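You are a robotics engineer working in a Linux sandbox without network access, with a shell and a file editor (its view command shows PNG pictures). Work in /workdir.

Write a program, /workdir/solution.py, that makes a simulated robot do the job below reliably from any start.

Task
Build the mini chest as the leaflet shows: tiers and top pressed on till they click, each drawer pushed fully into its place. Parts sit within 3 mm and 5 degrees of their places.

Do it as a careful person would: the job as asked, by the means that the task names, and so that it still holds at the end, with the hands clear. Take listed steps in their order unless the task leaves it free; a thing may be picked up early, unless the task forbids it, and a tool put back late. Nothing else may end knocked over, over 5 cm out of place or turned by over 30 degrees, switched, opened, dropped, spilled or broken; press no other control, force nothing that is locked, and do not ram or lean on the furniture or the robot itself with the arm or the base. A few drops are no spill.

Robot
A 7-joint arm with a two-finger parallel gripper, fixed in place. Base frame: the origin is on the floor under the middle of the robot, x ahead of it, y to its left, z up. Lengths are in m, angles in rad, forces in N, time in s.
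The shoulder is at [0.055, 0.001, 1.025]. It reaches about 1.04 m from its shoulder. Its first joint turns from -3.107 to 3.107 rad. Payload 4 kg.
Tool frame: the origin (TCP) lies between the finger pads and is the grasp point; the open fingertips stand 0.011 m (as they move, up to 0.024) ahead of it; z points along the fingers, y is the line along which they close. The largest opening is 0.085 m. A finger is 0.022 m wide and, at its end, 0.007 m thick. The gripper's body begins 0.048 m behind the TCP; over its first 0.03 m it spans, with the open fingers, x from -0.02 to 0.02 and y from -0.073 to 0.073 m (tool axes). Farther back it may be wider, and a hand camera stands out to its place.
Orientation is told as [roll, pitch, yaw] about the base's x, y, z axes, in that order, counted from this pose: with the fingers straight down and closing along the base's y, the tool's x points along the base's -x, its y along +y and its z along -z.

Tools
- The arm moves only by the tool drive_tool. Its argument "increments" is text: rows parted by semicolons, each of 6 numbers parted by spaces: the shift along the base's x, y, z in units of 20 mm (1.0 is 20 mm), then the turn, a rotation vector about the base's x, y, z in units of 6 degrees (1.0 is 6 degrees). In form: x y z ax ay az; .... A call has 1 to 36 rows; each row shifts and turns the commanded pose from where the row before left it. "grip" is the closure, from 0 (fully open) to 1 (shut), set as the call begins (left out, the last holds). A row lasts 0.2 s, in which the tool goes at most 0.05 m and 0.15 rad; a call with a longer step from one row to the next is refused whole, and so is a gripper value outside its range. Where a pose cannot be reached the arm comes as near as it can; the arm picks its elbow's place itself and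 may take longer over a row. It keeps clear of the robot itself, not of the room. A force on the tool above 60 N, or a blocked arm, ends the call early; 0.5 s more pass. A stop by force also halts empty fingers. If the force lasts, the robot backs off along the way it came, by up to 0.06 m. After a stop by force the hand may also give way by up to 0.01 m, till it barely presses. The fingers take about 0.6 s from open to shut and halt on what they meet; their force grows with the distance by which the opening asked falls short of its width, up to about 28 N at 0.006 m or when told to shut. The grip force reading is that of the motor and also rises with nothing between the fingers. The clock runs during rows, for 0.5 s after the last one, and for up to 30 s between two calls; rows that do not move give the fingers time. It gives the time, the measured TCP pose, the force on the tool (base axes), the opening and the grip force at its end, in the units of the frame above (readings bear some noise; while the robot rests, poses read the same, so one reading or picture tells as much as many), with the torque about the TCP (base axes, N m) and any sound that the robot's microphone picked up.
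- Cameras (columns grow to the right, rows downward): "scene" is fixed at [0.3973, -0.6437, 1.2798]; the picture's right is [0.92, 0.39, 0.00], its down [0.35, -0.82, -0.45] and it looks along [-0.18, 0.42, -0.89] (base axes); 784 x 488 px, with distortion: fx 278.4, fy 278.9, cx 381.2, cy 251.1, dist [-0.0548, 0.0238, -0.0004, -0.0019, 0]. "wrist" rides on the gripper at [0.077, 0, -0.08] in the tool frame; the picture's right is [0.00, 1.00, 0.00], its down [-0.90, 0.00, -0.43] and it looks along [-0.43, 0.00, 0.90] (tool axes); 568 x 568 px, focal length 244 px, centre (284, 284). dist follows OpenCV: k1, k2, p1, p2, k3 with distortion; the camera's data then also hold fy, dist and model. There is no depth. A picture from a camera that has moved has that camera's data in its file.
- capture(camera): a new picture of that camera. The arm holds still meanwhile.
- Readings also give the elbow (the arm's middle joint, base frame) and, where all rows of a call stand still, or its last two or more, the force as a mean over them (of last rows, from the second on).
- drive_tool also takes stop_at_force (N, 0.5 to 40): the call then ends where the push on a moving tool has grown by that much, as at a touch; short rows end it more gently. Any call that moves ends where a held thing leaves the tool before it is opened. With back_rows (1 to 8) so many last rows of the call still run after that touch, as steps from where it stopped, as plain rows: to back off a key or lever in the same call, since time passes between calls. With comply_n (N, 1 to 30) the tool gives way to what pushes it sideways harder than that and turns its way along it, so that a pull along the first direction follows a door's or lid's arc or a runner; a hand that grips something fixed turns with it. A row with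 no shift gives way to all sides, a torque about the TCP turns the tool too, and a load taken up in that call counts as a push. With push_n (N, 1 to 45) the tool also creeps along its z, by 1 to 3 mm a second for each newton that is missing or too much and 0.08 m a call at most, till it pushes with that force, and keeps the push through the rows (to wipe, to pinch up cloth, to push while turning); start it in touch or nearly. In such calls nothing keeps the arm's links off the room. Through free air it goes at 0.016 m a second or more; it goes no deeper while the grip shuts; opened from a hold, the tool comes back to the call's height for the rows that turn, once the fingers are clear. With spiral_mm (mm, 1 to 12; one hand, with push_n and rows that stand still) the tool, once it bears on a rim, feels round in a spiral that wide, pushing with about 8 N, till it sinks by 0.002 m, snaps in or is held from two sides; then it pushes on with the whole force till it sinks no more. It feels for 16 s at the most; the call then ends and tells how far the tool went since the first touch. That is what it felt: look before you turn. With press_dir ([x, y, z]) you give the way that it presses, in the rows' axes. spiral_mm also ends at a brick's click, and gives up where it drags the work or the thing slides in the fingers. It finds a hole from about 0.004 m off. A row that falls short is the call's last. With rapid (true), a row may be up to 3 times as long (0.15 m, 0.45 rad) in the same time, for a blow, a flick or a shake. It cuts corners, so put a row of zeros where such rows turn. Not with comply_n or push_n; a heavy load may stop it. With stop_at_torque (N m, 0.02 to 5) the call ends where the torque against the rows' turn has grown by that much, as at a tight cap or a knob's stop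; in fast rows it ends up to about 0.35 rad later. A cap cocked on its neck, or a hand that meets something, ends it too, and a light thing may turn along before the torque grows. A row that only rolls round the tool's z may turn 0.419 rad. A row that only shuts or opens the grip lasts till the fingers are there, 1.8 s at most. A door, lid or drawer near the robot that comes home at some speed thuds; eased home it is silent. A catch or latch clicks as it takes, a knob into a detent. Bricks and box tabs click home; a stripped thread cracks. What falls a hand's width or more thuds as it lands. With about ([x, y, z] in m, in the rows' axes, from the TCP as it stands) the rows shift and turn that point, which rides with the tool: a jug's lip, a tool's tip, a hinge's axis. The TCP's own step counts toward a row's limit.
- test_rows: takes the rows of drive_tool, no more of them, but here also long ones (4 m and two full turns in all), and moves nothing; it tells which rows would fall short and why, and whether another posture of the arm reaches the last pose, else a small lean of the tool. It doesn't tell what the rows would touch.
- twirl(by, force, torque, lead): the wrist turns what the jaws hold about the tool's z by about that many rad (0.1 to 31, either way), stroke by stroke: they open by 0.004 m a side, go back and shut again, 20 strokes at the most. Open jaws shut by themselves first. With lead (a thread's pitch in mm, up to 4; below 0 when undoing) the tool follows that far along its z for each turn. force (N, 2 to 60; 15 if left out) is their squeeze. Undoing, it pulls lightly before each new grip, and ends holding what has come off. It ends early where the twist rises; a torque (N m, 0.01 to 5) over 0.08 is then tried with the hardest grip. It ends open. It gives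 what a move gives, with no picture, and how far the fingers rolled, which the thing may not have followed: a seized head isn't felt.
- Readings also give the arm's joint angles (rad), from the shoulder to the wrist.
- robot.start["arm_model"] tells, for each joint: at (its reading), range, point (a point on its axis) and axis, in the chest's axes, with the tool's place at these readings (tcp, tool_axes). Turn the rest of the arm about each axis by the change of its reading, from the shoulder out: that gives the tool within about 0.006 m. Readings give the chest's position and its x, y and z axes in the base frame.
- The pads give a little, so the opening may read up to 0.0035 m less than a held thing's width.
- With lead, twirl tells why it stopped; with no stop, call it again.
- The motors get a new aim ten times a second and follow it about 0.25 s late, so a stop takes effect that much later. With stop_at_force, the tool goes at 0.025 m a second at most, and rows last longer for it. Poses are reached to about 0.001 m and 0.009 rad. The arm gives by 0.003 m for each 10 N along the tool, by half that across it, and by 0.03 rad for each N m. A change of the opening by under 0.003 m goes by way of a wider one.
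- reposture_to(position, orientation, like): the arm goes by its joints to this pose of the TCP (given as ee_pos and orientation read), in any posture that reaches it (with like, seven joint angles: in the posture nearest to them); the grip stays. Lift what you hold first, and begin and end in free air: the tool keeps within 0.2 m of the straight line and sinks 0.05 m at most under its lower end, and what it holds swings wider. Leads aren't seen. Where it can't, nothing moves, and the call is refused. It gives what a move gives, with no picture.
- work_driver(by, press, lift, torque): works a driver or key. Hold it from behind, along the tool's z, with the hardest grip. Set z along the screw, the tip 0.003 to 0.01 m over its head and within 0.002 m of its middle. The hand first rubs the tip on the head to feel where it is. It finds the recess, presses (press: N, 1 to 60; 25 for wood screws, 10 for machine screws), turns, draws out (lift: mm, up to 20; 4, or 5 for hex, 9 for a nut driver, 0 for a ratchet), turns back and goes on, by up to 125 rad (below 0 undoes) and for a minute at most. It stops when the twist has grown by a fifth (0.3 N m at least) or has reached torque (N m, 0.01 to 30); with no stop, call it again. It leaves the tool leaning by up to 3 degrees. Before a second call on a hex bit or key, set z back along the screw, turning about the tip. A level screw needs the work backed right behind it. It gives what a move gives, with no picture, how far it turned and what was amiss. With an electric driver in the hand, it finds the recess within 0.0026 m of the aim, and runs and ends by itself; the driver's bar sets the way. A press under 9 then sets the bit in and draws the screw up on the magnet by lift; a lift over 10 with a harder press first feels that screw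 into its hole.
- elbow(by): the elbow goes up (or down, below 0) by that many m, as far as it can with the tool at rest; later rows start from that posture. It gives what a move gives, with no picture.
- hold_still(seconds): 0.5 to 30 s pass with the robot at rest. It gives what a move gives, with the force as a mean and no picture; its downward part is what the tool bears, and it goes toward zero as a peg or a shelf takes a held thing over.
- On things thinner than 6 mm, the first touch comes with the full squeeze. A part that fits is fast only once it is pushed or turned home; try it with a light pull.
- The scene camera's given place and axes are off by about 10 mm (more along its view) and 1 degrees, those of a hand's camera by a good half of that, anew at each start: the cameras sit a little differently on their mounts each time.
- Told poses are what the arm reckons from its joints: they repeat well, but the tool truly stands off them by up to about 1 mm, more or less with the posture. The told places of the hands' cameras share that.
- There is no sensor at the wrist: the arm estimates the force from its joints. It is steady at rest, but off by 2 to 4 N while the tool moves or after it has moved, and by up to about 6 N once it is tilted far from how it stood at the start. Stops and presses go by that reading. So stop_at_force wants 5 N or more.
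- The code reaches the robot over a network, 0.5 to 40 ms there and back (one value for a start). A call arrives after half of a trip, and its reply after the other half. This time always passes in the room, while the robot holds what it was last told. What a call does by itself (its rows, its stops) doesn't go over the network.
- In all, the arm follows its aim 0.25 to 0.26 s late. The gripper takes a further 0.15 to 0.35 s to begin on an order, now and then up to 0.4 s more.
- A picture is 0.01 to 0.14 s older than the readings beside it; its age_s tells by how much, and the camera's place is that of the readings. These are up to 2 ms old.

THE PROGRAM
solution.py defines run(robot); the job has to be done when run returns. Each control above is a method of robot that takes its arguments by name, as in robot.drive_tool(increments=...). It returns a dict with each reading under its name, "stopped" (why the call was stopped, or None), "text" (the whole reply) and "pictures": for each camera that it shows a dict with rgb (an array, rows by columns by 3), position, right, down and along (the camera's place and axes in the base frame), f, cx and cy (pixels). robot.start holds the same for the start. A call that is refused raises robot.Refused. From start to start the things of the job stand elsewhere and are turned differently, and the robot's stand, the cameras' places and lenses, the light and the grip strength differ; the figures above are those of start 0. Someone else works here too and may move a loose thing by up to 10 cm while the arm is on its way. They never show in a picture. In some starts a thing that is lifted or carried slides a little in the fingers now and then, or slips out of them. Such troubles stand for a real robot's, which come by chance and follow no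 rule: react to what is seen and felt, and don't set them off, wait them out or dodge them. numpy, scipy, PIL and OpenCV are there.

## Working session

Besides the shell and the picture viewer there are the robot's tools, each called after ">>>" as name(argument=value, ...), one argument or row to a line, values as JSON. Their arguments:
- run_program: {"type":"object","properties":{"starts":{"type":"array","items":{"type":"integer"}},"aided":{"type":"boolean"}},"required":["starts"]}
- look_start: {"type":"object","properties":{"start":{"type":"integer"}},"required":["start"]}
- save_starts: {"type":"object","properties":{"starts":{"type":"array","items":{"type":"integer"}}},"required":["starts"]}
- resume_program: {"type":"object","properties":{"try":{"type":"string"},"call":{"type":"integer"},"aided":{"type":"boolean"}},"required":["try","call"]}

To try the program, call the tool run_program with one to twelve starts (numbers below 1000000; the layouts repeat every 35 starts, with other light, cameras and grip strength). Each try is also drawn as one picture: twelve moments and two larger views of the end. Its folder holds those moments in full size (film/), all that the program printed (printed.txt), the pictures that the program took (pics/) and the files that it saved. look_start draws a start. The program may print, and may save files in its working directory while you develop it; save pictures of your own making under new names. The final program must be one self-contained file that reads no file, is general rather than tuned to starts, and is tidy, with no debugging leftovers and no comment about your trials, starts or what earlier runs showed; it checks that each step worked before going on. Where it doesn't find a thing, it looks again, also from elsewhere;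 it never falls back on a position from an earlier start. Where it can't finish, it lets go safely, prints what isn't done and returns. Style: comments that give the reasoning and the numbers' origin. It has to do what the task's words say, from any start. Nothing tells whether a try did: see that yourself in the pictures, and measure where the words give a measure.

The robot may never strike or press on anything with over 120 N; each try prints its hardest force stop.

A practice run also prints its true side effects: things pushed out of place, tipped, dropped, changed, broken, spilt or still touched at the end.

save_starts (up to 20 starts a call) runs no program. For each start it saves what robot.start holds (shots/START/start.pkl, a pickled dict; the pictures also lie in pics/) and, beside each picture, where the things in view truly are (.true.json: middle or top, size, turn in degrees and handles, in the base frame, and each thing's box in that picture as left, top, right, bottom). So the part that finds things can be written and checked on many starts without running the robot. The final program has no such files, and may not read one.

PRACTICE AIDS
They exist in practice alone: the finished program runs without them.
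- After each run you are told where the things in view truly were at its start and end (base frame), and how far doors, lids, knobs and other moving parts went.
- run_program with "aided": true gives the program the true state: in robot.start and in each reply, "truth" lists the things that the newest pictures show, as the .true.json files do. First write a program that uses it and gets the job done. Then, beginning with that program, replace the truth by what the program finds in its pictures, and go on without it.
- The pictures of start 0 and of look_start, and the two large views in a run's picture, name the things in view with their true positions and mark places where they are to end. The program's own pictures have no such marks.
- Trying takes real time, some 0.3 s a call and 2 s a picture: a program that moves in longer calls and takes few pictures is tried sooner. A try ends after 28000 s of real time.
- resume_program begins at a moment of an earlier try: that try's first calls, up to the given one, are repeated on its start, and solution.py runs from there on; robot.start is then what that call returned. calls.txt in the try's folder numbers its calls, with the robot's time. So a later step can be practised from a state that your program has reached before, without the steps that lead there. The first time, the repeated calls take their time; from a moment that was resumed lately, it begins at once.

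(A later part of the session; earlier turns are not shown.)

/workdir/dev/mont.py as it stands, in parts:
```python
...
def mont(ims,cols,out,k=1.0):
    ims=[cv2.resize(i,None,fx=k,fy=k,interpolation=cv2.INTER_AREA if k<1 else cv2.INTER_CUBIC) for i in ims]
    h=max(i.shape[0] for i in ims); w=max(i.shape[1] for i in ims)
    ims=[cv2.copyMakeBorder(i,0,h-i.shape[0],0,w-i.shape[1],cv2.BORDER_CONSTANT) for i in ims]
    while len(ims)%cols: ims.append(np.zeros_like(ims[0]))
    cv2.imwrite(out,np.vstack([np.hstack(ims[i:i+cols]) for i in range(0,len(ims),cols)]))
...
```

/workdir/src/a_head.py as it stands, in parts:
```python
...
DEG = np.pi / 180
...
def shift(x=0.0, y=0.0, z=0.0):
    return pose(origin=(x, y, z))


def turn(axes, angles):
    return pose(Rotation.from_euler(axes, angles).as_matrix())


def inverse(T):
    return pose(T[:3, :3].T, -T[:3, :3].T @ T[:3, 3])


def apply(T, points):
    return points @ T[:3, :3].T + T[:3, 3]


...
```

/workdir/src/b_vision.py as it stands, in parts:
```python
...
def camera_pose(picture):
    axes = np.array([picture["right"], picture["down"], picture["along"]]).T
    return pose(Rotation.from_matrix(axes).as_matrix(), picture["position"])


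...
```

```bash
cd /workdir; cat src/b_vision.py
```

```text
# ---------------------------------------------------------------------------
# Seeing
# ---------------------------------------------------------------------------

def camera_pose(picture):
    axes = np.array([picture["right"], picture["down"], picture["along"]]).T
    return pose(Rotation.from_matrix(axes).as_matrix(), picture["position"])


def colour_shares(rgb):
    """For each pixel, how surely it has each of COLOURS."""
    logs = np.log(cv2.GaussianBlur(rgb.astype(np.float32), (0, 0), 0.9) + 4)
    tint = logs[..., [0, 2]] - logs[..., [1]]
    # The cameras' casts put the board near (-0.10, 0.17); home in on it from there.
    board = np.array([-0.10, 0.17])
    sample = tint[::3, ::3][logs[::3, ::3, 2] > np.log(55)]
    for radius in (0.10, 0.07, 0.05):
        near = sample[np.linalg.norm(sample - board, axis=1) < radius]
        if len(near) > 300:
            board = np.median(near, 0)
    tint += (BOARD_TINT - board).astype(np.float32)
    shares = []
    for start, end in np.array(list(TINTS.values()), np.float32):
        line = end - start
        part = np.clip((tint - start) @ line / (line @ line), 0, 1)
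        miss = tint - start - part[..., None] * line
        # Tints scatter by about 0.06, the deeper ones more: little light is left in a channel.
        width = 0.06 + 0.06 * part * np.linalg.norm(line)
        shares.append(np.exp(-0.5 * (miss[..., 0] ** 2 + miss[..., 1] ** 2) / width ** 2))
    shares = np.stack(shares, -1)
    return shares / (shares.sum(-1, keepdims=True) + 0.03)


class View:
    """A picture with its camera's pose; for the hand camera, also what the hand hides."""

    def __init__(self, picture, camera, tool=None, gap=None):
        self.picture, self.tool, self.gap = picture, tool, gap
        self.image = cv2.GaussianBlur(picture["rgb"].astype(np.float32), (0, 0), 0.6)
        self.shares = colour_shares(picture["rgb"])
        self.focus = np.array([picture["f"], picture.get("fy", picture["f"])])
        # The given centre counts from the picture's corner, not from the first pixel's middle.
        self.centre = np.array([picture["cx"], picture["cy"]]) - 0.5
        self.place(camera)

    def place(self, camera):
        self.camera = camera
        self.covered = np.zeros(self.image.shape[:2], np.uint8)
        if self.tool is None:
            return
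        finger = finger_boxes(self.gap)
        links = np.r_[corners(finger[2]), corners(boxes((-20, 20, 4, 70, -76, -62))[0])]
        pieces = [corners(finger[0]), corners(finger[1]), links]
        pieces += [piece * (1, -1, 1) for piece in pieces]
        pieces.append(corners(boxes((-19, 19, -36, 36, -80, -55))[0]))
        for piece in pieces:
            hull = cv2.convexHull(self.pixels(apply(self.tool, piece)).round().astype(np.int32))
            cv2.fillConvexPoly(self.covered, hull, 1)
        self.covered = cv2.dilate(self.covered, np.ones((7, 7)))

    def pixels(self, points):
        """Lens distortion is left out: only the scene camera has it, and that only aims the hand."""
        local = apply(inverse(self.camera), points)
        return local[:, :2] / np.maximum(local[:, 2:], 5 * MM) * self.focus + self.centre

    def shows(self, pixels):
        rows, columns = self.covered.shape
        inside = ((pixels > 3) & (pixels < (columns - 4, rows - 4))).all(1)
        u, v = pixels[inside].round().astype(int).T
        inside[inside] = self.covered[v, u] == 0
        return inside

    def share(self, pixels, tints):
        rows, columns = self.covered.shape
        u = np.clip(pixels[..., 0].round().astype(int), 0, columns - 1)
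        v = np.clip(pixels[..., 1].round().astype(int), 0, rows - 1)
        return self.shares[v, u, tints]

    def plan(self, colour, grid, height):
        """The colour's share at the points of a level grid (x, y) at this height."""
        flat = grid.reshape(-1, 2)
        pixels = self.pixels(np.c_[flat, np.full(len(flat), height)])
        return (self.share(pixels, COLOURS.index(colour)) * self.shows(pixels)).reshape(grid.shape[:2])


def cast(solid, eye, rays):
    """Where each ray first meets a box: in ray lengths (or inf), the box, the face's axis."""
    rays = np.where(np.abs(rays) < 1e-9, 1e-9, rays)[:, None]
    low, high = (solid[:, 0] - eye) / rays, (solid[:, 1] - eye) / rays
    near = np.minimum(low, high)
    enter, leave = near.max(2), np.maximum(low, high).min(2)
    enter[(enter >= leave) | (leave < 0)] = np.inf
    rows, box = np.arange(len(rays)), enter.argmin(1)
    return enter[rows, box], box, near[rows, box].argmax(1)


class Edges:
    """A shape's edges as one view should show them, and the picture's edges near each.

    For every visible point of the shape, `found` holds the offsets in pixels, along
    `normals`, of the best few edges, and `merit` how well each agrees with the model.
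    """

    def __init__(self, view, shape, T, others, reach):
        to_camera = inverse(view.camera) @ T
        eye = inverse(to_camera)[:3, 3]
        facing = cast(shape.solid, eye, shape.points - eye)[0] > 0.997
        points, along = shape.points[facing], shape.along[facing]
        world = apply(T, points)
        pixels = view.pixels(world)
        seen = view.shows(pixels)
        for other, place in others:
            back = inverse(place)
            there = apply(back, view.camera[:3, 3])
            seen &= cast(other.solid, there, apply(back, world) - there)[0] > 0.98
        self.visible = seen.sum() / max(len(seen), 1)
        self.points, self.pixels = points[seen], pixels[seen]
        tangents = view.pixels(apply(T, self.points + 1e-4 * along[seen])) - self.pixels
        tangents /= np.linalg.norm(tangents, axis=1, keepdims=True) + 1e-12
        self.normals = tangents[:, ::-1] * (-1, 1)

        # How far each edge moves along its normal for a small shift or turn of the shape.
        local = apply(to_camera, self.points)
        slope = self.normals * view.focus / local[:, 2:]
        slope = np.c_[slope, -(slope * local[:, :2]).sum(1) / local[:, 2]] @ to_camera[:3, :3]
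        self.jacobian = np.c_[slope, np.cross(self.points, slope)]

        self.found, self.merit = np.zeros((2, len(self.points), 4))
        if len(self.points):
            sides = [self._side(view, shape, T, eye, to_camera, step) for step in (-1.2, 1.2)]
            self._search(view, tangents, sides, reach)

    def _side(self, view, shape, T, eye, to_camera, step):
        """What the model has beside each edge: its colour (-1 for nothing), and if it faces up."""
        plane = (self.pixels + step * self.normals - view.centre) / view.focus
        rays = np.c_[plane, np.ones(len(plane))] @ to_camera[:3, :3]
        distance, box, axis = cast(shape.solid, eye, rays)
        hit = np.isfinite(distance)
        return np.where(hit, shape.tints[box], -1), hit & (np.abs(T[2, axis]) > 0.8)

    def _search(self, view, tangents, sides, reach):
        steps = np.arange(-reach - 1, reach + 1.01, 0.5)
        line = self.pixels[:, None] + steps[:, None] * self.normals[:, None]
        profile = sum(cv2.remap(view.image, (line + k * tangents[:, None]).astype(np.float32), None,
                                cv2.INTER_CUBIC, borderMode=cv2.BORDER_REPLICATE) for k in (-1.5, 0, 1.5)) / 3
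        change = profile[:, 2:] - profile[:, :-2]
        size = np.linalg.norm(change, axis=2)
        before, here, after = size[:, :-2], size[:, 1:-1], size[:, 2:]
        place = steps[2:-2] + 0.25 * (before - after) / np.minimum(before - 2 * here + after, -1e-6)
        # Grain makes steps of about 2 grey levels; from 6 on an edge is real.
        merit = here ** 2 / (here ** 2 + 6 ** 2) * ((here > before) & (here >= after))
        (tint_a, up_a), (tint_b, up_b) = sides
        own = np.maximum(tint_a, tint_b)
        for tint, step in ((tint_a, -1.5), (tint_b, 1.5)):
            beside = line[:, 2:-2] + step * self.normals[:, None]
            share = view.share(beside, np.where(tint < 0, own, tint)[:, None])
            merit *= np.where(tint[:, None] < 0, 1 - 0.5 * share, 0.25 + 0.75 * share)
        # Light comes from above: within one colour, a rim is brighter than the wall beside it.
        expected = (up_b.astype(int) - up_a) * (tint_a == tint_b)
        merit *= np.where(change[:, 1:-1].sum(2) * expected[:, None] < 0, 0.4, 1)
        best = np.argsort(-merit, axis=1)[:, :4]
        self.merit = np.take_along_axis(merit, best, 1)
        self.found = np.where(self.merit > 0, np.take_along_axis(place, best, 1), 0)

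    def nearest(self, width):
        """For each point the offset of the edge that suits it best, and that edge's weight."""
        weight = self.merit * np.exp(-0.5 * (self.found / width) ** 2)
        rows, best = np.arange(len(weight)), weight.argmax(1)
        return self.found[rows, best], weight[rows, best]


Fit = namedtuple("Fit", "pose quality visible")
GOOD_FIT = 0.42  # a true fit has a mean merit of 0.55 to 0.85, a false one under 0.35


def rough_fit(edges, start, scatter):
    """The small motion that lays most edges on edges of the picture (cross-entropy search).

    Walls are a few pixels thick, so plain descent would catch on a neighbouring edge.
    """
    rng = np.random.default_rng(0)
    keep = rng.permutation(len(edges.points))[:220]
    jacobian, found, merit = edges.jacobian[keep], edges.found[keep], edges.merit[keep]
    bins = np.arange(-40, 40.1, 0.5)
    mean, covariance = np.zeros(6), np.diag(scatter ** 2)
    for _ in range(8):
        trials = rng.multivariate_normal(mean, covariance, 900, check_valid="ignore")
        moves = trials @ jacobian.T
        width = np.clip(0.4 * moves.std(0).mean(), 0.7, 3)
        table = (merit[..., None] * np.exp(-0.5 * ((bins - found[..., None]) / width) ** 2)).max(1)
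        index = np.clip(((moves - bins[0]) * 2).round().astype(int), 0, len(bins) - 1)
        score = table[np.arange(len(keep)), index].mean(1) - 0.004 * (((start + trials) / scatter) ** 2).sum(1)
        elite = trials[np.argsort(-score)[:45]]
        mean, covariance = elite.mean(0), 1.5 * np.cov(elite.T)
    return mean


def fit(view, shape, guess, scatter, others=(), rounds=2):
    """The shape's pose near `guess`, which may be off by about `scatter` (one sigma)."""
    T = guess
    for _ in range(rounds):
        edges = Edges(view, shape, T, others, 3)
        if len(edges.points) < 20:
            return Fit(guess, 0.0, 0.0)
        reach = np.clip(2 * np.linalg.norm(edges.jacobian * scatter, axis=1).mean(), 4, 36)
        T = T @ nudge(rough_fit(Edges(view, shape, T, others, int(reach)), offset(guess, T), scatter))
    for width in (1.5, 1.0, 0.7, 0.7):
        edges = Edges(view, shape, T, others, 3)
        if len(edges.points) < 20:
            return Fit(guess, 0.0, 0.0)
        found, weight = edges.nearest(width)
        # Neighbouring points err together, so each counts as good to a whole pixel only.
        weighted = edges.jacobian.T * weight
        T = T @ nudge(np.linalg.solve(weighted @ edges.jacobian + np.diag(scatter ** -2.0),
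                                      weighted @ found - offset(guess, T) / scatter ** 2))
    return Fit(T, edges.nearest(1.0)[1].mean(), edges.visible)


def level_grid(middle, half, cell):
    steps = np.arange(-half, half, cell)
    return np.stack(np.meshgrid(steps, steps), -1) + middle[:2]


def footprints(view, shape, colour, height, most):
    """Upright poses at this height where the colour fills the shape's outline, best first."""
    cell = 3 * MM
    grid = level_grid(view.camera[:3, 3], min(0.48, 1.6 * (view.camera[2, 3] - height)), cell)
    # A point is under the part only if both it and the point above it look like the part.
    tall = shape.points[:, 2].max()
    under = np.minimum(view.plan(colour, grid, height + 3 * MM), view.plan(colour, grid, height + tall - 3 * MM))
    under = under.astype(np.float32)
    if under.sum() * cell ** 2 < 0.001:
        return []
    half = shape.bounds[1, :2]
    around = level_grid(np.full(2, cell / 2), 32.5 * cell, cell)
    yaws, scores = np.arange(0, 180, 10) * DEG, []
    for yaw in yaws:
        beyond = (np.abs(around @ turn("z", yaw)[:2, :2]) - half).max(2)
        inside, ring = beyond < 0, (beyond > 2 * MM) & (beyond < 10 * MM)
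        scores.append(cv2.filter2D(under, -1, (inside / inside.sum() - 0.7 * ring / ring.sum()).astype(np.float32)))
    score, which = np.max(scores, 0), np.argmax(scores, 0)
    poses = []
    while len(poses) < most and score.max() > 0.25:
        at = np.unravel_index(score.argmax(), score.shape)
        poses.append(shift(*grid[at], height) @ turn("z", yaws[which[at]]))
        score[np.linalg.norm(grid - grid[at], axis=2) < 1.3 * half.min()] = 0
    return poses


HALF_TURN = turn("z", np.pi)


def fit_either_way(view, shape, guess, scatter, others):
    """An outline does not tell front from back; the knob or the open face does."""
    first = fit(view, shape, guess, scatter, others)
    close = np.minimum(scatter, spread(2, 2, 2, 2, 2, 2))
    second = fit(view, shape, first.pose @ HALF_TURN, close, others, rounds=1)
    return first if first.quality >= second.quality else second


def calibrate(views, poses, mount, plinth):
    """The camera's mount and the plinth's pose that explain all views of it together.

    `poses` are the plinth's poses as fitted in each view alone. Also gives the median
    miss in pixels.
    """
    for width in (1.0, 1.0, 0.7):
        marks = []
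        for view, seen_at in zip(views, poses):
            edges = Edges(view, PLINTH, seen_at, [(JIG, seen_at)], 3)
            found, weight = edges.nearest(width)
            marks.append((view, edges.points, edges.pixels + found[:, None] * edges.normals,
                          edges.normals, np.sqrt(weight)))

        def misses(x):
            result = []
            for view, points, pixels, normals, weight in marks:
                local = apply(inverse(view.tool @ mount @ nudge(x[:6])) @ plinth @ nudge(x[6:]), points)
                model = local[:, :2] / local[:, 2:] * view.focus + view.centre
                result.append(((model - pixels) * normals).sum(1) * weight)
            return np.concatenate(result)

        # The board is level, which leaves the plinth its place and its heading.
        def level(x):
            return np.r_[x[:9], 0, 0, x[9]]

        result = least_squares(lambda x: misses(level(x)), np.zeros(10), loss="soft_l1", f_scale=0.3, x_scale=1e-3)
        mount, plinth = mount @ nudge(result.x[:6]), plinth @ nudge(level(result.x)[6:])
        for view in views:
            view.place(view.tool @ mount)
        poses = [plinth] * len(views)
    return mount, plinth, np.median(np.abs(result.fun))
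```

```bash
cd /workdir; cat dev/util.py; cat dev/mont.py; cat dev/t1.py; cat dev/lib0.py
```

```text
import sys,pickle,json,time,glob,os
sys.path.insert(0,'/workdir/dev')
exec(open('/workdir/src/a_head.py').read()+open('/workdir/src/b_vision.py').read())
from mont import mont
def toolof(ee,o): return shift(*ee)@turn('xyz',o)@FINGERS_DOWN
def draw(view,items,k=2,mask=True):
    im=cv2.resize(view.picture['rgb'][:,:,::-1],None,fx=k,fy=k,interpolation=cv2.INTER_CUBIC)
    if mask:
        c,_=cv2.findContours(cv2.resize(view.covered,None,fx=k,fy=k),cv2.RETR_LIST,cv2.CHAIN_APPROX_NONE); cv2.drawContours(im,c,-1,(255,255,0),1)
    for shape,T,label in items:
        e=Edges(view,shape,T,(),3); f,w=e.nearest(1.)
        for u,q in zip(e.pixels,w): cv2.circle(im,tuple(((u*k+(k-1)/2)*16).astype(int)),14,(0,255,0) if q>.5 else (0,255,255) if q>.2 else (0,0,255),-1,cv2.LINE_AA,4)
        u=view.pixels(T[None,:3,3])[0]*k; cv2.putText(im,label,(int(u[0])-20,int(u[1])),0,.5,(255,0,0),2)
    return im
import sys,pickle,cv2,numpy as np
def mont(ims,cols,out,k=1.0):
    ims=[cv2.resize(i,None,fx=k,fy=k,interpolation=cv2.INTER_AREA if k<1 else cv2.INTER_CUBIC) for i in ims]
    h=max(i.shape[0] for i in ims); w=max(i.shape[1] for i in ims)
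    ims=[cv2.copyMakeBorder(i,0,h-i.shape[0],0,w-i.shape[1],cv2.BORDER_CONSTANT) for i in ims]
    while len(ims)%cols: ims.append(np.zeros_like(ims[0]))
    cv2.imwrite(out,np.vstack([np.hstack(ims[i:i+cols]) for i in range(0,len(ims),cols)]))
if __name__=='__main__':
    S=pickle.load(open(sys.argv[1]+'/shots.pkl','rb'))
    idx=[int(x) for x in sys.argv[2].split(',')]
    mont([S[i]['pic']['rgb'][:,:,::-1].copy() for i in idx],int(sys.argv[3]),'dev/a.jpg',float(sys.argv[4]) if len(sys.argv)>4 else 1)
exec(open('/workdir/dev/util.py').read())
S=pickle.load(open('runs/005_start1/shots.pkl','rb'))
mount=pose(np.array([[0,1,0],[-.9026,0,-.4305],[-.4305,0,.9026]]).T,(.077,0,-.08)); mount[:3,:3]=Rotation.from_matrix(mount[:3,:3]).as_matrix()
V=[]
t=time.time()
for s in S:
    T=toolof(s['ee'],s['o']); V.append(View(s['pic'],T@mount,T,s['gap']))
print('view',(time.time()-t)/len(S))
PJ=PLINTH.joined(JIG); t=time.time()
for g in footprints(V[4],PLINTH,'white',.729,5):
    f=fit(V[4],PJ,g,spread(5,5,7,1,1,4)); print(g[:3,3],f.pose[:3,3],f.quality,f.visible,time.time()-t)
    if f.quality>.45: P=f.pose
vs=[V[i] for i in(5,6,7,10)]; fs=[fit(v,PJ,P,spread(8,8,6,1.2,1.2,1.2)) for v in vs]; print([f.quality for f in fs])
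P=shift(*P[:3,3])@turn('z',np.arctan2(P[1,0],P[0,0]))
m2,P,r=calibrate(vs,[f.pose for f in fs],mount,P); print(offset(mount,m2)*1000,P[:3,3],r,time.time()-t)
x,H,f,R,E=pickle.load(open('dev/geo2.pkl','rb'))
ref=inverse(toolof(S[4]['ee'],S[4]['o']))@camera_pose(S[4]['pic'])@H; print(offset(ref,m2)*1000)
pickle.dump(m2,open('dev/m1.pkl','wb'))
for v in V: v.place(v.tool@m2)
for n,sh in(('pink',shape_of('tier','pink')),('white',shape_of('drawer','white')),('top',shape_of('top','white'))):
    for s,v in zip(S,V):
        if s['tag']==n:
            t=time.time(); g=R[n][1]@nudge(spread(3,-3,3,4,-4,4)); f=fit(v,sh,g,spread(4,4,4,6,6,5)); f2=fit(v,sh,f.pose@HALF_TURN,spread(2,2,2,2,2,2),rounds=1)
            print(n,np.round(offset(R[n][1],f.pose)/spread(1,1,1,1,1,1),2),'%.2f %.2f %.2f t %.2f'%(f.quality,f2.quality,f.visible,time.time()-t))
mont([draw(V[i],[(PJ,P,'')],1) for i in(0,2,3,4)]+[cv2.cvtColor((V[4].shares[...,2]*255).astype('u1'),8),(V[4].shares[...,[0,7,4]]*255).astype('u1')],3,'dev/a.jpg',.8)
import numpy as np, cv2, pickle
from scipy.spatial.transform import Rotation as Rot
R0=np.diag([-1.,1,-1])
def Rof(o): return Rot.from_euler('xyz',o).as_matrix()@R0
def Rz(a): return Rot.from_euler('z',a).as_matrix()
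def Ry(a): return Rot.from_euler('y',a).as_matrix()
def Rx(a): return Rot.from_euler('x',a).as_matrix()
CAM=np.array([.077,0,-.08])
D=np.radians
class Arm:
    def __init__(s,robot):
        s.r=robot; s.last=robot.start
        s.p=np.array(s.last['ee_pos']); s.R=Rof(s.last['orientation']); s.shots=[]
    def meas(s): return np.array(s.last['ee_pos']),Rof(s.last['orientation'])
    def rows(s,p,R,step=.04,rstep=.14):
        d=np.array(p,float)-s.p; rv=Rot.from_matrix(R@s.R.T).as_rotvec()
        n=max(1,int(np.ceil(max(np.linalg.norm(d)/step,np.linalg.norm(rv)/rstep))))
        return [' '.join('%.5f'%v for v in np.r_[d/n/.02,rv/n/np.radians(6)])]*n
    def go(s,p,R=None,step=.04,rstep=.14,hold=1,q=False,**k):
        p=np.array(p,float); R=s.R if R is None else R
        rows=s.rows(p,R,step,rstep)+['0 0 0 0 0 0']*hold
        while rows:
            s.last=s.r.drive_tool(increments=';'.join(rows[:36]),**k); rows=rows[36:]
        pm,Rm=s.meas()
        s.p,s.R=p,R
        if s.last['stopped']: s.p,s.R=pm,Rm
        if not q: print('go',np.round(p,4),'err',np.round((pm-p)*1000,1),np.round(np.degrees(Rot.from_matrix(Rm@R.T).as_rotvec()),2),s.last['stopped'],s.last['ft_force'],s.last['joint angles'],s.last['finger_gap'],s.last.get('sound',''))
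        return s.last
    def snap(s,tag='',cam='wrist'):
        r=s.r.capture(camera=cam)
        s.shots.append(dict(tag=tag,pic=r['pictures'][cam],truth=r.get('truth'),ee=s.last['ee_pos'],o=s.last['orientation'],gap=s.last['finger_gap']))
        return r
    def save(s): pickle.dump(s.shots,open('shots.pkl','wb'))
```

```bash
cd /workdir; cat dev/geo2.py | head -50; sed -i "s#dev/geo2.pkl#dev/geo.pkl#" dev/t1.py; python3 dev/t1.py
```

```text
import sys,pickle; sys.path.insert(0,'dev')
from vis0 import *
from mont import mont
from scipy.optimize import least_squares
S=pickle.load(open('runs/005_start1/shots.pkl','rb'))[4:]
mm=lambda L:np.array(L,float).reshape(-1,3,2).transpose(0,2,1)/1000
def tier(d):
    W,Dp,H,side,div,back,fl,rd,rh=d
    return mm([[-W,-W+side,-Dp,Dp,0,H],[W-side,W,-Dp,Dp,0,H],[-div,div,-Dp,Dp,0,H],[-W,W,Dp-back,Dp,0,H],[-W,W,-Dp,Dp,0,fl],[-W,W,-Dp,-Dp+rd,H-rh,H]])
def drawer(d):
    W,L,H,s,fr,bk,fl=d
    return mm([[-W,-W+s,-L,L,0,H],[W-s,W,-L,L,0,H],[-W,W,-L,-L+fr,0,H],[-W,W,L-bk,L,0,H],[-W,W,-L,L,0,fl]])
def top(d):
    W,Dp,H,side,div,back,fr,fl=d
    return mm([[-W,-W+side,-Dp,Dp,0,H],[W-side,W,-Dp,Dp,0,H],[-div,div,-Dp,Dp,0,H],[-W,W,Dp-back,Dp,0,H],[-W,W,-Dp,Dp,0,fl],[-W,W,-Dp,-Dp+fr,0,H]])
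def plinth(d):
    W,Dp,H=d
    return mm([[-W,W,-Dp,Dp,0,H]])
Z=lambda a,t:pose(Rot.from_euler('z',np.radians(a)).as_matrix(),t)
O={'plinth':[plinth,[68,45,14],Z(-135,[.456,-.406,.729])],
   'pink':[tier,[68,45,40,10,2.5,4,3,8,4],Z(104,[.332,-.307,.729])],
   'white':[drawer,[27,42,30,3,3,3,3],Z(-28,[.427,-.183,.729])@pose(t=[0,.006,0])],
   'top':[top,[68,45,18,10,2.5,4,4,4],Z(-45,[.58,-.304,.729])]}
imgs=[cv2.GaussianBlur(s['pic']['rgb'].astype('f4'),(0,0),.6) for s in S]
masks=[cv2.dilate(cv2.morphologyEx((s['pic']['rgb'].max(2)<62).astype('u1'),cv2.MORPH_OPEN,np.ones((5,5))),np.ones((25,25))) for s in S]
for m in masks: m[:290]=0
from lib0 import Rof
cams=[pose(Rof(s['o']),s['ee'])@inv(pose(Rof(S[0]['o']),S[0]['ee']))@camT(S[0]['pic']) for s in S]
names=list(O)
x0=np.r_[[.006,0,0,0,0,0,0,0,0],np.zeros(3*4),np.concatenate([O[n][1] for n in names]),np.zeros(6*len(S))]
def unpack(x):
    H=tw(x[:6]); f=243.6+x[6]; k=21; R={}
    for i,n in enumerate(names):
        p=x[9+3*i:12+3*i]; m=len(O[n][1]); R[n]=(O[n][0](x[k:k+m]),O[n][2]@tw([p[0],p[1],0,0,0,p[2]]),x[k:k+m]); k+=m
    return H,f,R,x[k:].reshape(-1,6)
def collect(x,rng,draw=False):
    H,f,R,E=unpack(x); M=[]; out=[]
    for vi,s in enumerate(S):
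        C=cams[vi]@H@tw(E[vi]); im=cv2.resize(s['pic']['rgb'][:,:,::-1],None,fx=2,fy=2) if draw else None
        for n in names:
            if s['tag']!=n and not (n=='plinth' and s['tag']=='grip'): continue
            B,T,_=R[n]; Sm,occ=samples(B,.002); P=pts(B,Sm); A=inv(C)@T
            ok=~hidden(B,P,inv(A)[:3,3])
            if n=='plinth': ok&=P[:,2]>.005
            else: ok&=~((occ==3)&False)
            Sm=Sm[ok];P=P[ok]; uv=proj(ap(A,P),f)+x[7:9]; t=proj(ap(A,P+1e-4*np.eye(3)[Sm[:,1].astype(int)]),f)+x[7:9]-uv
            t/=np.linalg.norm(t,axis=1)[:,None]; nn=np.c_[-t[:,1],t[:,0]]
            ok=(uv>5).all(1)&(uv<562).all(1); ok[ok]=masks[vi][uv[ok,1].astype(int),uv[ok,0].astype(int)]==0
            Sm,uv,nn=Sm[ok],uv[ok],nn[ok]
            o,g=search(imgs[vi],uv,nn,rng); sc=np.sqrt(g)*np.exp(-.5*(o/(rng*.6))**2); j=sc.argmax(1); i=np.arange(len(j)); ok=g[i,j]>5
view 0.0555266967186561
[ 0.45170258 -0.41064273  0.729     ] [ 0.44785645 -0.40782136  0.73064325] 0.6088090501249052 1.0 0.105255126953125
[ 0.57770258 -0.30564273  0.729     ] [ 0.5699814  -0.30725201  0.7374448 ] 0.29902861619889193 0.9592476489028213 0.15630340576171875
[ 0.56570258 -0.53364273  0.729     ] [ 0.56813765 -0.53625855  0.72843456] 0.21208521734432423 1.0 0.20426583290100098
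[ 0.54170258 -0.59964273  0.729     ] [ 0.54321384 -0.59638069  0.73060214] 0.11695807968666869 0.8782287822878229 0.24957847595214844
[ 0.71270258 -0.54264273  0.729     ] [ 0.71701741 -0.53566085  0.73415321] 0.1984019335673561 0.714765100671141 0.2949337959289551
[np.float64(0.5132991169499798), np.float64(0.5973989416926863), np.float64(0.5654939105159739), np.float64(0.5266731211503348)]
[ 5.32650455  2.77737206  2.34734076 -3.16739749  6.68205822 -5.72019099] [ 0.45606459 -0.4061148   0.72886275] 0.19122635972202612 0.555980920791626
[-0.94929556 -0.50641188 -1.3740744   0.0110301   2.13129864 -6.89351909]
pink [ 0.43  0.66  0.94 -0.02 -0.11  0.38] 0.85 0.58 0.97 t 0.09
pink [-0.01  0.49  0.98 -0.08  0.22  0.34] 0.83 0.71 1.00 t 0.08
pink [0.01 0.54 0.54 0.32 0.04 0.39] 0.78 0.60 0.93 t 0.09
pink [ 0.25 -0.16  0.56  0.01 -0.06  0.46] 0.79 0.58 0.97 t 0.09
pink [ 0.03 -0.14  0.42  0.11 -0.11  0.54] 0.78 0.64 1.00 t 0.09
pink [ 0.66  0.29  0.66  0.26 -0.17  0.34] 0.75 0.59 0.98 t 0.09
white [-0.94 -0.63  1.41 -0.31 -0.15  0.36] 0.77 0.76 1.00 t 0.06
white [-0.89 -1.18  0.99 -0.26 -0.05  0.23] 0.66 0.68 1.00 t 0.06
white [-0.36 -0.11  1.31  0.2   0.04  0.43] 0.79 0.70 1.00 t 0.06
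white [-0.14 -0.12  1.04  0.24 -0.    0.19] 0.75 0.69 1.00 t 0.06
white [-0.72  0.24  1.46  0.36  0.16  0.4 ] 0.73 0.64 1.00 t 0.06
top [-0.37 -0.44  0.86 -0.23 -0.02  0.5 ] 0.86 0.86 0.96 t 0.07
top [-0.17 -0.6   0.99 -0.02 -0.13  0.4 ] 0.83 0.83 1.00 t 0.07
top [-0.85 -0.5   0.37  0.14 -0.09  0.35] 0.90 0.90 0.91 t 0.07
top [-0.69 -0.78  0.54  0.09 -0.12  0.38] 0.83 0.83 0.99 t 0.08
```

View /workdir/dev/a.jpg

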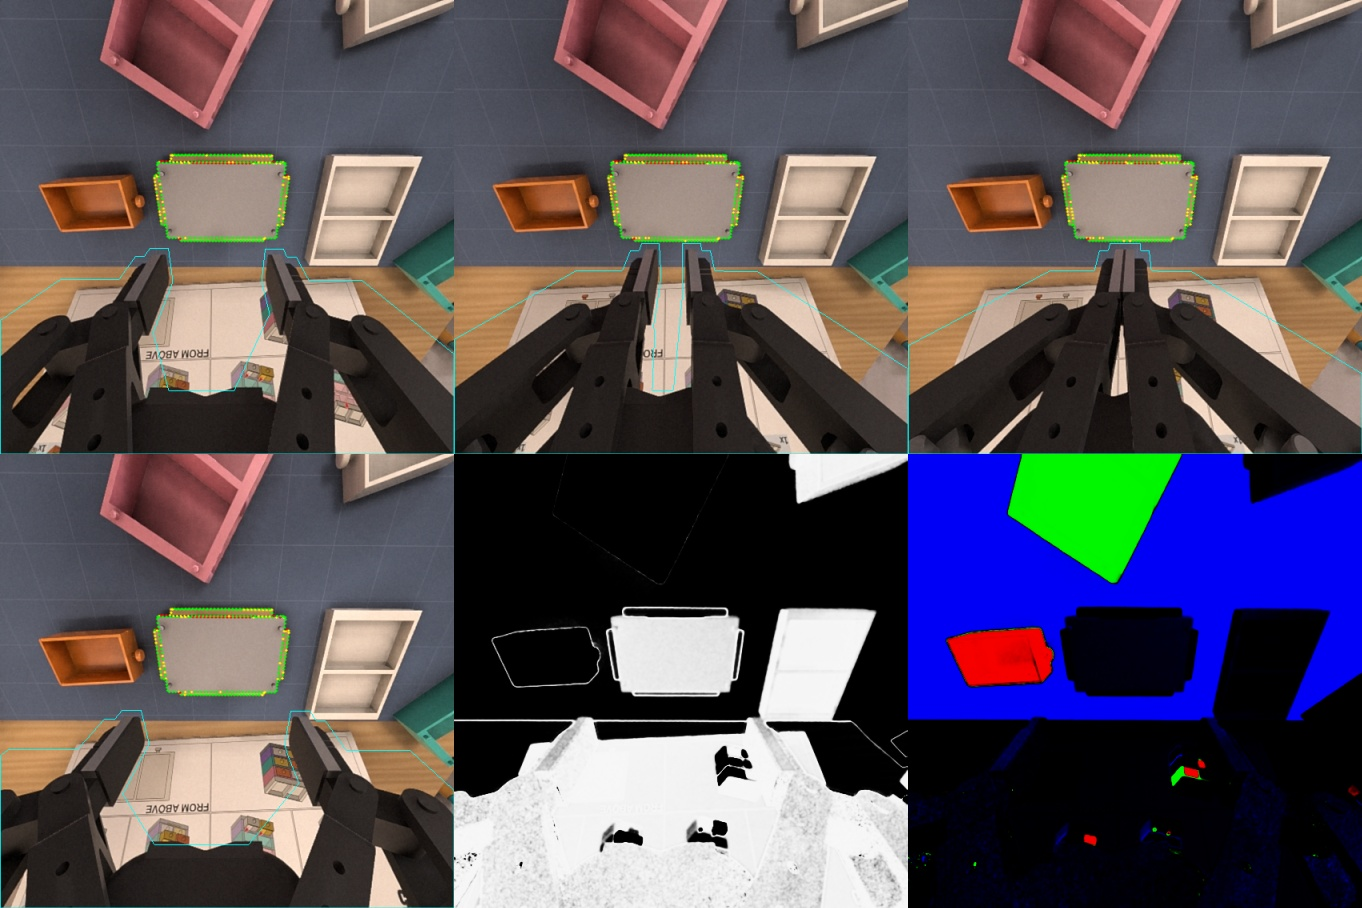

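```bash
cd /workdir; python3 - <<'E'
import json,pickle
t=json.load(open('shots/3/pics/000_scene.true.json'))
print(json.dumps(t)[:2500])
s=pickle.load(open('shots/3/start.pkl','rb'))
print(s.keys()); print(s['arm_model'])
E
cat dev/sheet.py; cat runs/004_start1/printed.txt | head -30
```

```text
{"time_s": 0.0, "things": [{"name": "little yellow drawer", "centre": [0.267, -0.746, 0.743], "size": [0.054, 0.096, 0.03], "yaw": 174.0, "tilt": 10, "foot_top_z": [0.72, 0.767], "box": [257, 390, 315, 460]}, {"name": "little white drawer", "centre": [0.381, -0.259, 0.744], "size": [0.054, 0.096, 0.03], "yaw": -114.0, "tilt": 0, "foot_top_z": [0.729, 0.759], "box": [400, 183, 445, 225]}, {"name": "little orange drawer", "centre": [0.61, -0.221, 0.744], "size": [0.054, 0.096, 0.03], "yaw": -27.0, "tilt": 0, "foot_top_z": [0.729, 0.759], "box": [499, 190, 544, 233]}, {"name": "little yellow drawer", "centre": [0.537, -0.066, 0.744], "size": [0.054, 0.096, 0.03], "yaw": -37.0, "tilt": 0, "foot_top_z": [0.729, 0.759], "box": [476, 138, 518, 175]}, {"name": "little white drawer", "centre": [0.015, -0.612, 0.741], "size": [0.054, 0.096, 0.03], "yaw": 126.0, "tilt": 7, "foot_top_z": [0.72, 0.762], "box": [171, 282, 225, 326]}, {"name": "little orange drawer", "centre": [0.179, -0.691, 0.744], "size": [0.054, 0.096, 0.03], "yaw": 134.0, "tilt": 0, "foot_top_z": [0.729, 0.759], "box": [222, 345, 283, 399]}, {"name": "purple drawer tier", "centre": [0.207, -0.472, 0.752], "size": [0.136, 0.09, 0.046], "yaw": -135.0, "tilt": 0, "foot_top_z": [0.729, 0.775], "box": [273, 229, 356, 301]}, {"name": "teal drawer tier", "centre": [0.733, -0.316, 0.749], "size": [0.136, 0.09, 0.046], "yaw": -156.0, "tilt": 5, "foot_top_z": [0.72, 0.778], "box": [534, 236, 620, 290]}, {"name": "pink drawer tier",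 "centre": [0.29, -0.602, 0.752], "size": [0.136, 0.09, 0.046], "yaw": -42.0, "tilt": 0, "foot_top_z": [0.729, 0.775], "box": [290, 293, 371, 388]}, {"name": "trinket top", "centre": [0.545, -0.339, 0.738], "size": [0.136, 0.09, 0.018], "yaw": -45.0, "tilt": 0, "foot_top_z": [0.729, 0.747], "box": [450, 217, 523, 289]}, {"name": "drawer plinth", "centre": [0.421, -0.442, 0.739], "size": [0.136, 0.09, 0.02], "yaw": -135.0, "tilt": 0, "foot_top_z": [0.729, 0.749], "box": [379, 248, 459, 316]}, {"name": "blue project board", "centre": [0.378, -0.399, 0.729], "size": [0.76, 0.32, 0.018], "yaw": -135.0, "tilt": 0, "foot_top_z": [0.72, 0.738], "box": [211, 155, 579, 432]}, {"name": "mini chest leaflet", "centre": [0.577, -0.616, 0.853], "size": [0.42, 0.193, 0.265], "yaw": -132.0, "tilt": 0, "foot_top_z": [0.72, 0.985], "box": [352, 290, 771, 517]}]}
dict_keys(['stopped', 'text', 'time', 'ee_pos', 'orientation', 'ft_force', 'torque', 'finger_gap', 'grasp_force', 'joint angles', 'elbow', 'chest position', 'chest axes', 'pictures', 'arm_model'])
{'at': [-0.26773, 0.47281, 0.53302, 1.3076, -0.23597, 1.42297, -2.35375], 'range': [[-3.05433, 3.05433], [-2.19911, 2.19911], [-3.05433, 3.05433], [0.03491, 2.53073], [-3.05433, 3.05433], [-2.04204, 2.04204], [-3.05433, 3.05433]], 'point': [[0.06, 0.0, -0.1284], [0.0586, -0.0052, 0.0], [0.1493, -0.0367, 0.1873], [0.2459, -0.0575, 0.3731], [0.3957, -0.199, 0.341], [0.4698, -0.273, 0.3255], [0.47, -0.2729, 0.158]], 'axis': [[0.0, 0.0, 1.0], [0.2646, 0.9644, 0.0], [-0.4391, 0.1205, -0.8903], [0.6642, 0.7109, -0.2314], [-0.6984, 0.7004, 0.147], [0.7081, 0.7061, -0.0001], [-0.0002, 0.0003, 1.0]], 'slides': [False, False, False, False, False, False, False], 'tcp': [0.47, -0.273, 0.016], 'tool_axes': [[-1.0, -0.001, -0.0002], [-0.001, 1.0, -0.0003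], [0.0002, -0.0003, -1.0]]}
import pickle, cv2, numpy as np, sys
for g in range(6):
    ims=[]
    for s in range(g*6,min(35,g*6+6)):
        d=pickle.load(open(f'shots/{s}/start.pkl','rb'))
        im=d['pictures']['scene']['rgb'][:,:,::-1].copy()
        im=cv2.resize(im,(784,488))
        cv2.putText(im,str(s),(10,30),0,1,(0,255,255),2)
        ims.append(im)
    while len(ims)<6: ims.append(np.zeros_like(ims[0]))
    cv2.imwrite(f'dev/sheet{g}.jpg',np.vstack([np.hstack(ims[i:i+2]) for i in (0,2,4)]))
[{'name': 'little yellow drawer', 'centre': [0.259, -0.747, 0.744], 'size': [0.054, 0.096, 0.03], 'yaw': -5.0, 'tilt': 0, 'foot_top_z': [0.729, 0.76]}, {'name': 'little white drawer', 'centre': [0.427, -0.183, 0.744], 'size': [0.054, 0.096, 0.03], 'yaw': -28.0, 'tilt': 0, 'foot_top_z': [0.729, 0.759]}, {'name': 'little orange drawer', 'centre': [0.629, -0.12, 0.744], 'size': [0.054, 0.096, 0.03], 'yaw': -45.0, 'tilt': 0, 'foot_top_z': [0.729, 0.759]}, {'name': 'little yellow drawer', 'centre': [0.544, -0.067, 0.744], 'size': [0.054, 0.096, 0.03], 'yaw': -138.0, 'tilt': 0, 'foot_top_z': [0.729, 0.759]}, {'name': 'little white drawer', 'centre': [0.163, -0.677, 0.741], 'size': [0.054, 0.096, 0.03], 'yaw': -56.0, 'tilt': 9, 'foot_top_z': [0.718, 0.765]}, {'name': 'little orange drawer', 'centre': [0.359, -0.502, 0.744], 'size': [0.054, 0.096, 0.03], 'yaw': 139.0, 'tilt': 0, 'foot_top_z': [0.729, 0.759]}, {'name': 'purple drawer tier', 'centre': [0.087, -0.547, 0.752], 'size': [0.136, 0.09, 0.046], 'yaw': -7.0, 'tilt': 0, 'foot_top_z': [0.729, 0.775]}, {'name': 'teal drawer tier', 'centre': [0.727, -0.227, 0.752], 'size': [0.136, 0.09, 0.046], 'yaw': 95.0, 'tilt': 0, 'foot_top_z': [0.729, 0.775]}, {'name': 'pink drawer tier', 'centre': [0.332, -0.307, 0.752], 'size': [0.136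, 0.09, 0.046], 'yaw': 104.0, 'tilt': 0, 'foot_top_z': [0.729, 0.775]}, {'name': 'trinket top', 'centre': [0.58, -0.304, 0.738], 'size': [0.136, 0.09, 0.018], 'yaw': -45.0, 'tilt': 0, 'foot_top_z': [0.729, 0.747]}, {'name': 'blue project board', 'centre': [0.414, -0.364, 0.729], 'size': [0.76, 0.32, 0.018], 'yaw': -135.0, 'tilt': 0, 'foot_top_z': [0.72, 0.738]}, {'name': 'drawer plinth', 'centre': [0.456, -0.406, 0.739], 'size': [0.136, 0.09, 0.02], 'yaw': -135.0, 'tilt': 0, 'foot_top_z': [0.729, 0.749]}, {'name': 'mini chest leaflet', 'centre': [0.612, -0.577, 0.853], 'size': [0.42, 0.193, 0.265], 'yaw': -131.0, 'tilt': 0, 'foot_top_z': [0.72, 0.985]}]
go [ 0.45 -0.4   1.1 ] err [-0.4  0.1  0.1] [ 0.12 -0.03 -0.2 ] None [-0.8, -0.1, -0.4] [-0.51, 0.677, 0.756, 0.819, -0.454, 1.773, -2.815] []
taken
dict_keys(['stopped', 'text', 'taken', 'truth', 'pictures'])
go [ 0.516  -0.4935  0.9535] err [-0.1 -0.2  0.3] [-0.12  0.03  0.05] None [-0.7, 0.0, -2.2] [-0.506, 0.756, 0.682, 1.229, -0.642, 1.0, -2.615] []
go [ 0.6889 -0.4716  0.9392] err [ 0.4 -0.3 -0.1] [-0.2   0.1   0.01] None [0.0, 0.4, -1.0] [-0.473, 1.087, 0.707, 0.539, -0.648, 1.274, -3.037] []
go [ 0.6036 -0.5697  0.9392] err [-0.1  0.2 -0.6] [-0.12  0.03  0.05] None [-0.3, -0.6, -1.4] [-0.675, 1.086, 0.661, 0.534, -0.674, 1.279, -2.85] []
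go [ 0.5184 -0.6678  0.9392] err [-0.9  0.8  0.4] [-0.03 -0.2   0.13] None [0.4, 0.9, -1.2] [-0.997, 1.265, 0.674, 0.037, -0.773, 1.51, -2.848] []
go [ 0.4877 -0.6412  0.8814] err [ 1.3 -1.   0.4] [ 0.09 -0.23  0.06] None [1.1, -0.9, -1.8] [-0.831, 1.077, 0.634, 0.759, -0.756, 1.129, -2.543] []
go [ 0.573  -0.5431  0.8814] err [ 0.1 -0.   0.1] [ 0.14  0.33 -0.12] None [0.4, -0.3, -1.2] [-0.579, 1.007, 0.667, 0.942, -0.717, 1.031, -2.684] []
go [ 0.6582 -0.4449  0.8814] err [-0.  -0.1 -0.1] [-0.11 -0.13 -0.2 ] None [0.2, -0.1, -1.6] [-0.356, 1.007, 0.709, 0.97, -0.691, 0.998, -2.885] []
go [ 0.45 -0.4   0.95] err [ 0.2  0.4 -0.3] [-0.08  0.08  0.31] None [-0.4, 0.2, 0.1] [-0.408, 0.745, 0.778, 1.241, -0.508, 1.349, -2.765] []
go [ 0.456 -0.406  0.83 ] err [-1.1  0.  -0. ] [ 0.24 -0.16 -0.09] None [-1.3, -0.5, -1.3] [-0.436, 0.895, 0.714, 1.367, -0.614, 1.107, -2.69] []
go [ 0.456 -0.406  0.8  ] err [ 0.4 -0.7  0.6] [-0.16  0.   -0.09] None [-0.4, 0.1, -1.7] [-0.436, 0.937, 0.698, 1.386, -0.639, 1.045, -2.677] []
go [ 0.456 -0.406  0.83 ] err [ 0.1  0.4 -0.2] [-0.24  0.08 -0.09] None [-0.4, 0.0, -0.3] [-0.426, 0.897, 0.721, 1.368, -0.613, 1.101, -2.695] []
go [ 0.58  -0.304  0.83 ] err [ 0.4  0.  -0.8] [0.28 0.28 0.02] None [-1.3, -0.2, -1.5] [-0.199, 0.974, 0.726, 1.19, -0.63, 1.203, -3.004] []
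go [ 0.58  -0.304  0.8  ] err [ 0.1 -0.8  0.7] [-0.   -0.16 -0.03] None [0.3, -1.0, -1.2] [-0.201, 1.005, 0.71, 1.227, -0.654, 1.133, -2.983] []
go [ 0.58  -0.304  0.83 ] err [-0.3  0.6 -0.3] [-0.08 -0.24 -0.09] None [0.0, 0.3, -1.0] [-0.194, 0.967, 0.728, 1.211, -0.634, 1.185, -2.997] []
go [ 0.332 -0.307  0.86 ] err [-0.7  0.3 -0.1] [ 0.08 -0.08  0.08] None [0.1, 0.0, -0.5] [-0.29, 0.578, 0.813, 1.929, -0.548, 0.871, -2.536] []
go [ 0.332 -0.307  0.83 ] err [-0.2 -0.1 -0.9] [0.04 0.04 0.08] None [-0.3, -0.5, -0.8] [-0.326, 0.635, 0.766, 1.955, -0.611, 0.801, -2.485] []
go [ 0.332 -0.307  0.86 ] err [ 0.8 -0.6  0.4] [ 0.08 -0.08  0.08] None [0.2, -0.1, -1.8] [-0.286, 0.583, 0.82, 1.922, -0.552, 0.878, -2.536] []
go [ 0.427 -0.183  0.84 ] err [ 0.5  1.1 -0. ] [ 0.    0.24 -0.09] None [-1.7, -1.1, 0.2] [0.098, 0.628, 0.819, 1.944, -0.611, 0.84, -2.875] []
go [ 0.427 -0.183  0.81 ] err [-0.7 -0.6  0.2] [ 0.08  0.16 -0.09] None [-0.6, 1.2, -0.1] [0.052, 0.682, 0.766, 1.97, -0.677, 0.77, -2.815] []
go [ 0.427 -0.183  0.84 ] err [0.  0.6 0.1] [-0.2  -0.2  -0.09] None [0.1, -1.1, -1.2] [0.099, 0.625, 0.822, 1.955, -0.62, 0.829, -2.864] []
go [ 0.359 -0.502  0.84 ] err [-0.8 -0.3 -0.2] [ 0.16 -0.   -0.03] None [0.0, 0.4, -0.4] [-0.675, 0.925, 0.747, 1.278, -0.63, 1.176, -2.468] []
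go [ 0.359 -0.502  0.81 ] err [ 0.8 -0.3  0.6] [ 0.08 -0.08  0.14] None [0.3, 0.6, -1.3] [-0.677, 0.963, 0.728, 1.3, -0.654, 1.119, -2.452] []
go [ 0.359 -0.502  0.84 ] err [-0.1  0.3  0.4] [ 0.08 -0.08  0.14] None [-0.9, -1.0, -1.0] [-0.672, 0.923, 0.749, 1.281, -0.63, 1.173, -2.468] []
go [ 0.087 -0.547  0.86 ] err [-0.2 -0.4 -0.5] [-0.08  0.08 -0.03] None [0.5, 0.4, -0.7] [-1.115, 0.827, 0.759, 1.421, -0.593, 1.129, -1.96] []
go [ 0.087 -0.547  0.83 ] err [ 0.4 -0.1 -0.2] [ 0.    0.16 -0.03] None [0.0, 0.9, -0.2] [-1.122, 0.867, 0.738, 1.449, -0.623, 1.068, -1.939] []
go [ 0.087 -0.547  0.86 ] err [-0.1  0.1  0.4] [-0.08  0.08 -0.03] None [-0.6, -0.7, -0.7] [-1.114, 0.827, 0.763, 1.421, -0.593, 1.131, -1.96] []
```

```bash
cd /workdir; cat > dev/leaf.py <<'E'
exec(open('/workdir/dev/util.py').read())
ims=[]
for s in range(35):
    d=pickle.load(open(f'shots/{s}/start.pkl','rb')); t=json.load(open(f'shots/{s}/pics/000_scene.true.json'))
    L=[x for x in t['things'] if 'leaflet' in x['name']]
    if not L: print(s,'none'); continue
    L=L[0]; p=d['pictures']['scene']; C=camera_pose(p)
    # leaflet plane
    F=shift(*L['centre'])@turn('z',L['yaw']*DEG)@turn('x',57*DEG)
    u,v=np.meshgrid(np.linspace(-.22,.22,330),np.linspace(.16,-.16,240))
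    P=apply(F,np.c_[u.ravel(),v.ravel(),0*u.ravel()]); loc=apply(inverse(C),P)
    K=np.array([[p['f'],0,p['cx']],[0,p.get('fy',p['f']),p['cy']],[0,0,1]])
    uv=cv2.projectPoints(loc,np.zeros(3),np.zeros(3),K,np.array(p.get('dist',[0]*5),float))[0].reshape(240,330,2).astype('f4')
    im=cv2.remap(p['rgb'][:,:,::-1].copy(),uv,None,cv2.INTER_CUBIC); cv2.putText(im,str(s),(5,20),0,.7,(0,0,255),2); ims.append(im)
mont(ims,6,'dev/a.jpg',1)
E
python3 dev/leaf.py
```

```text
0 none
2 none
4 none
5 none
7 none
8 none
9 none
10 none
12 none
13 none
14 none
15 none
16 none
18 none
19 none
20 none
23 none
24 none
25 none
26 none
27 none
28 none
29 none
31 none
```

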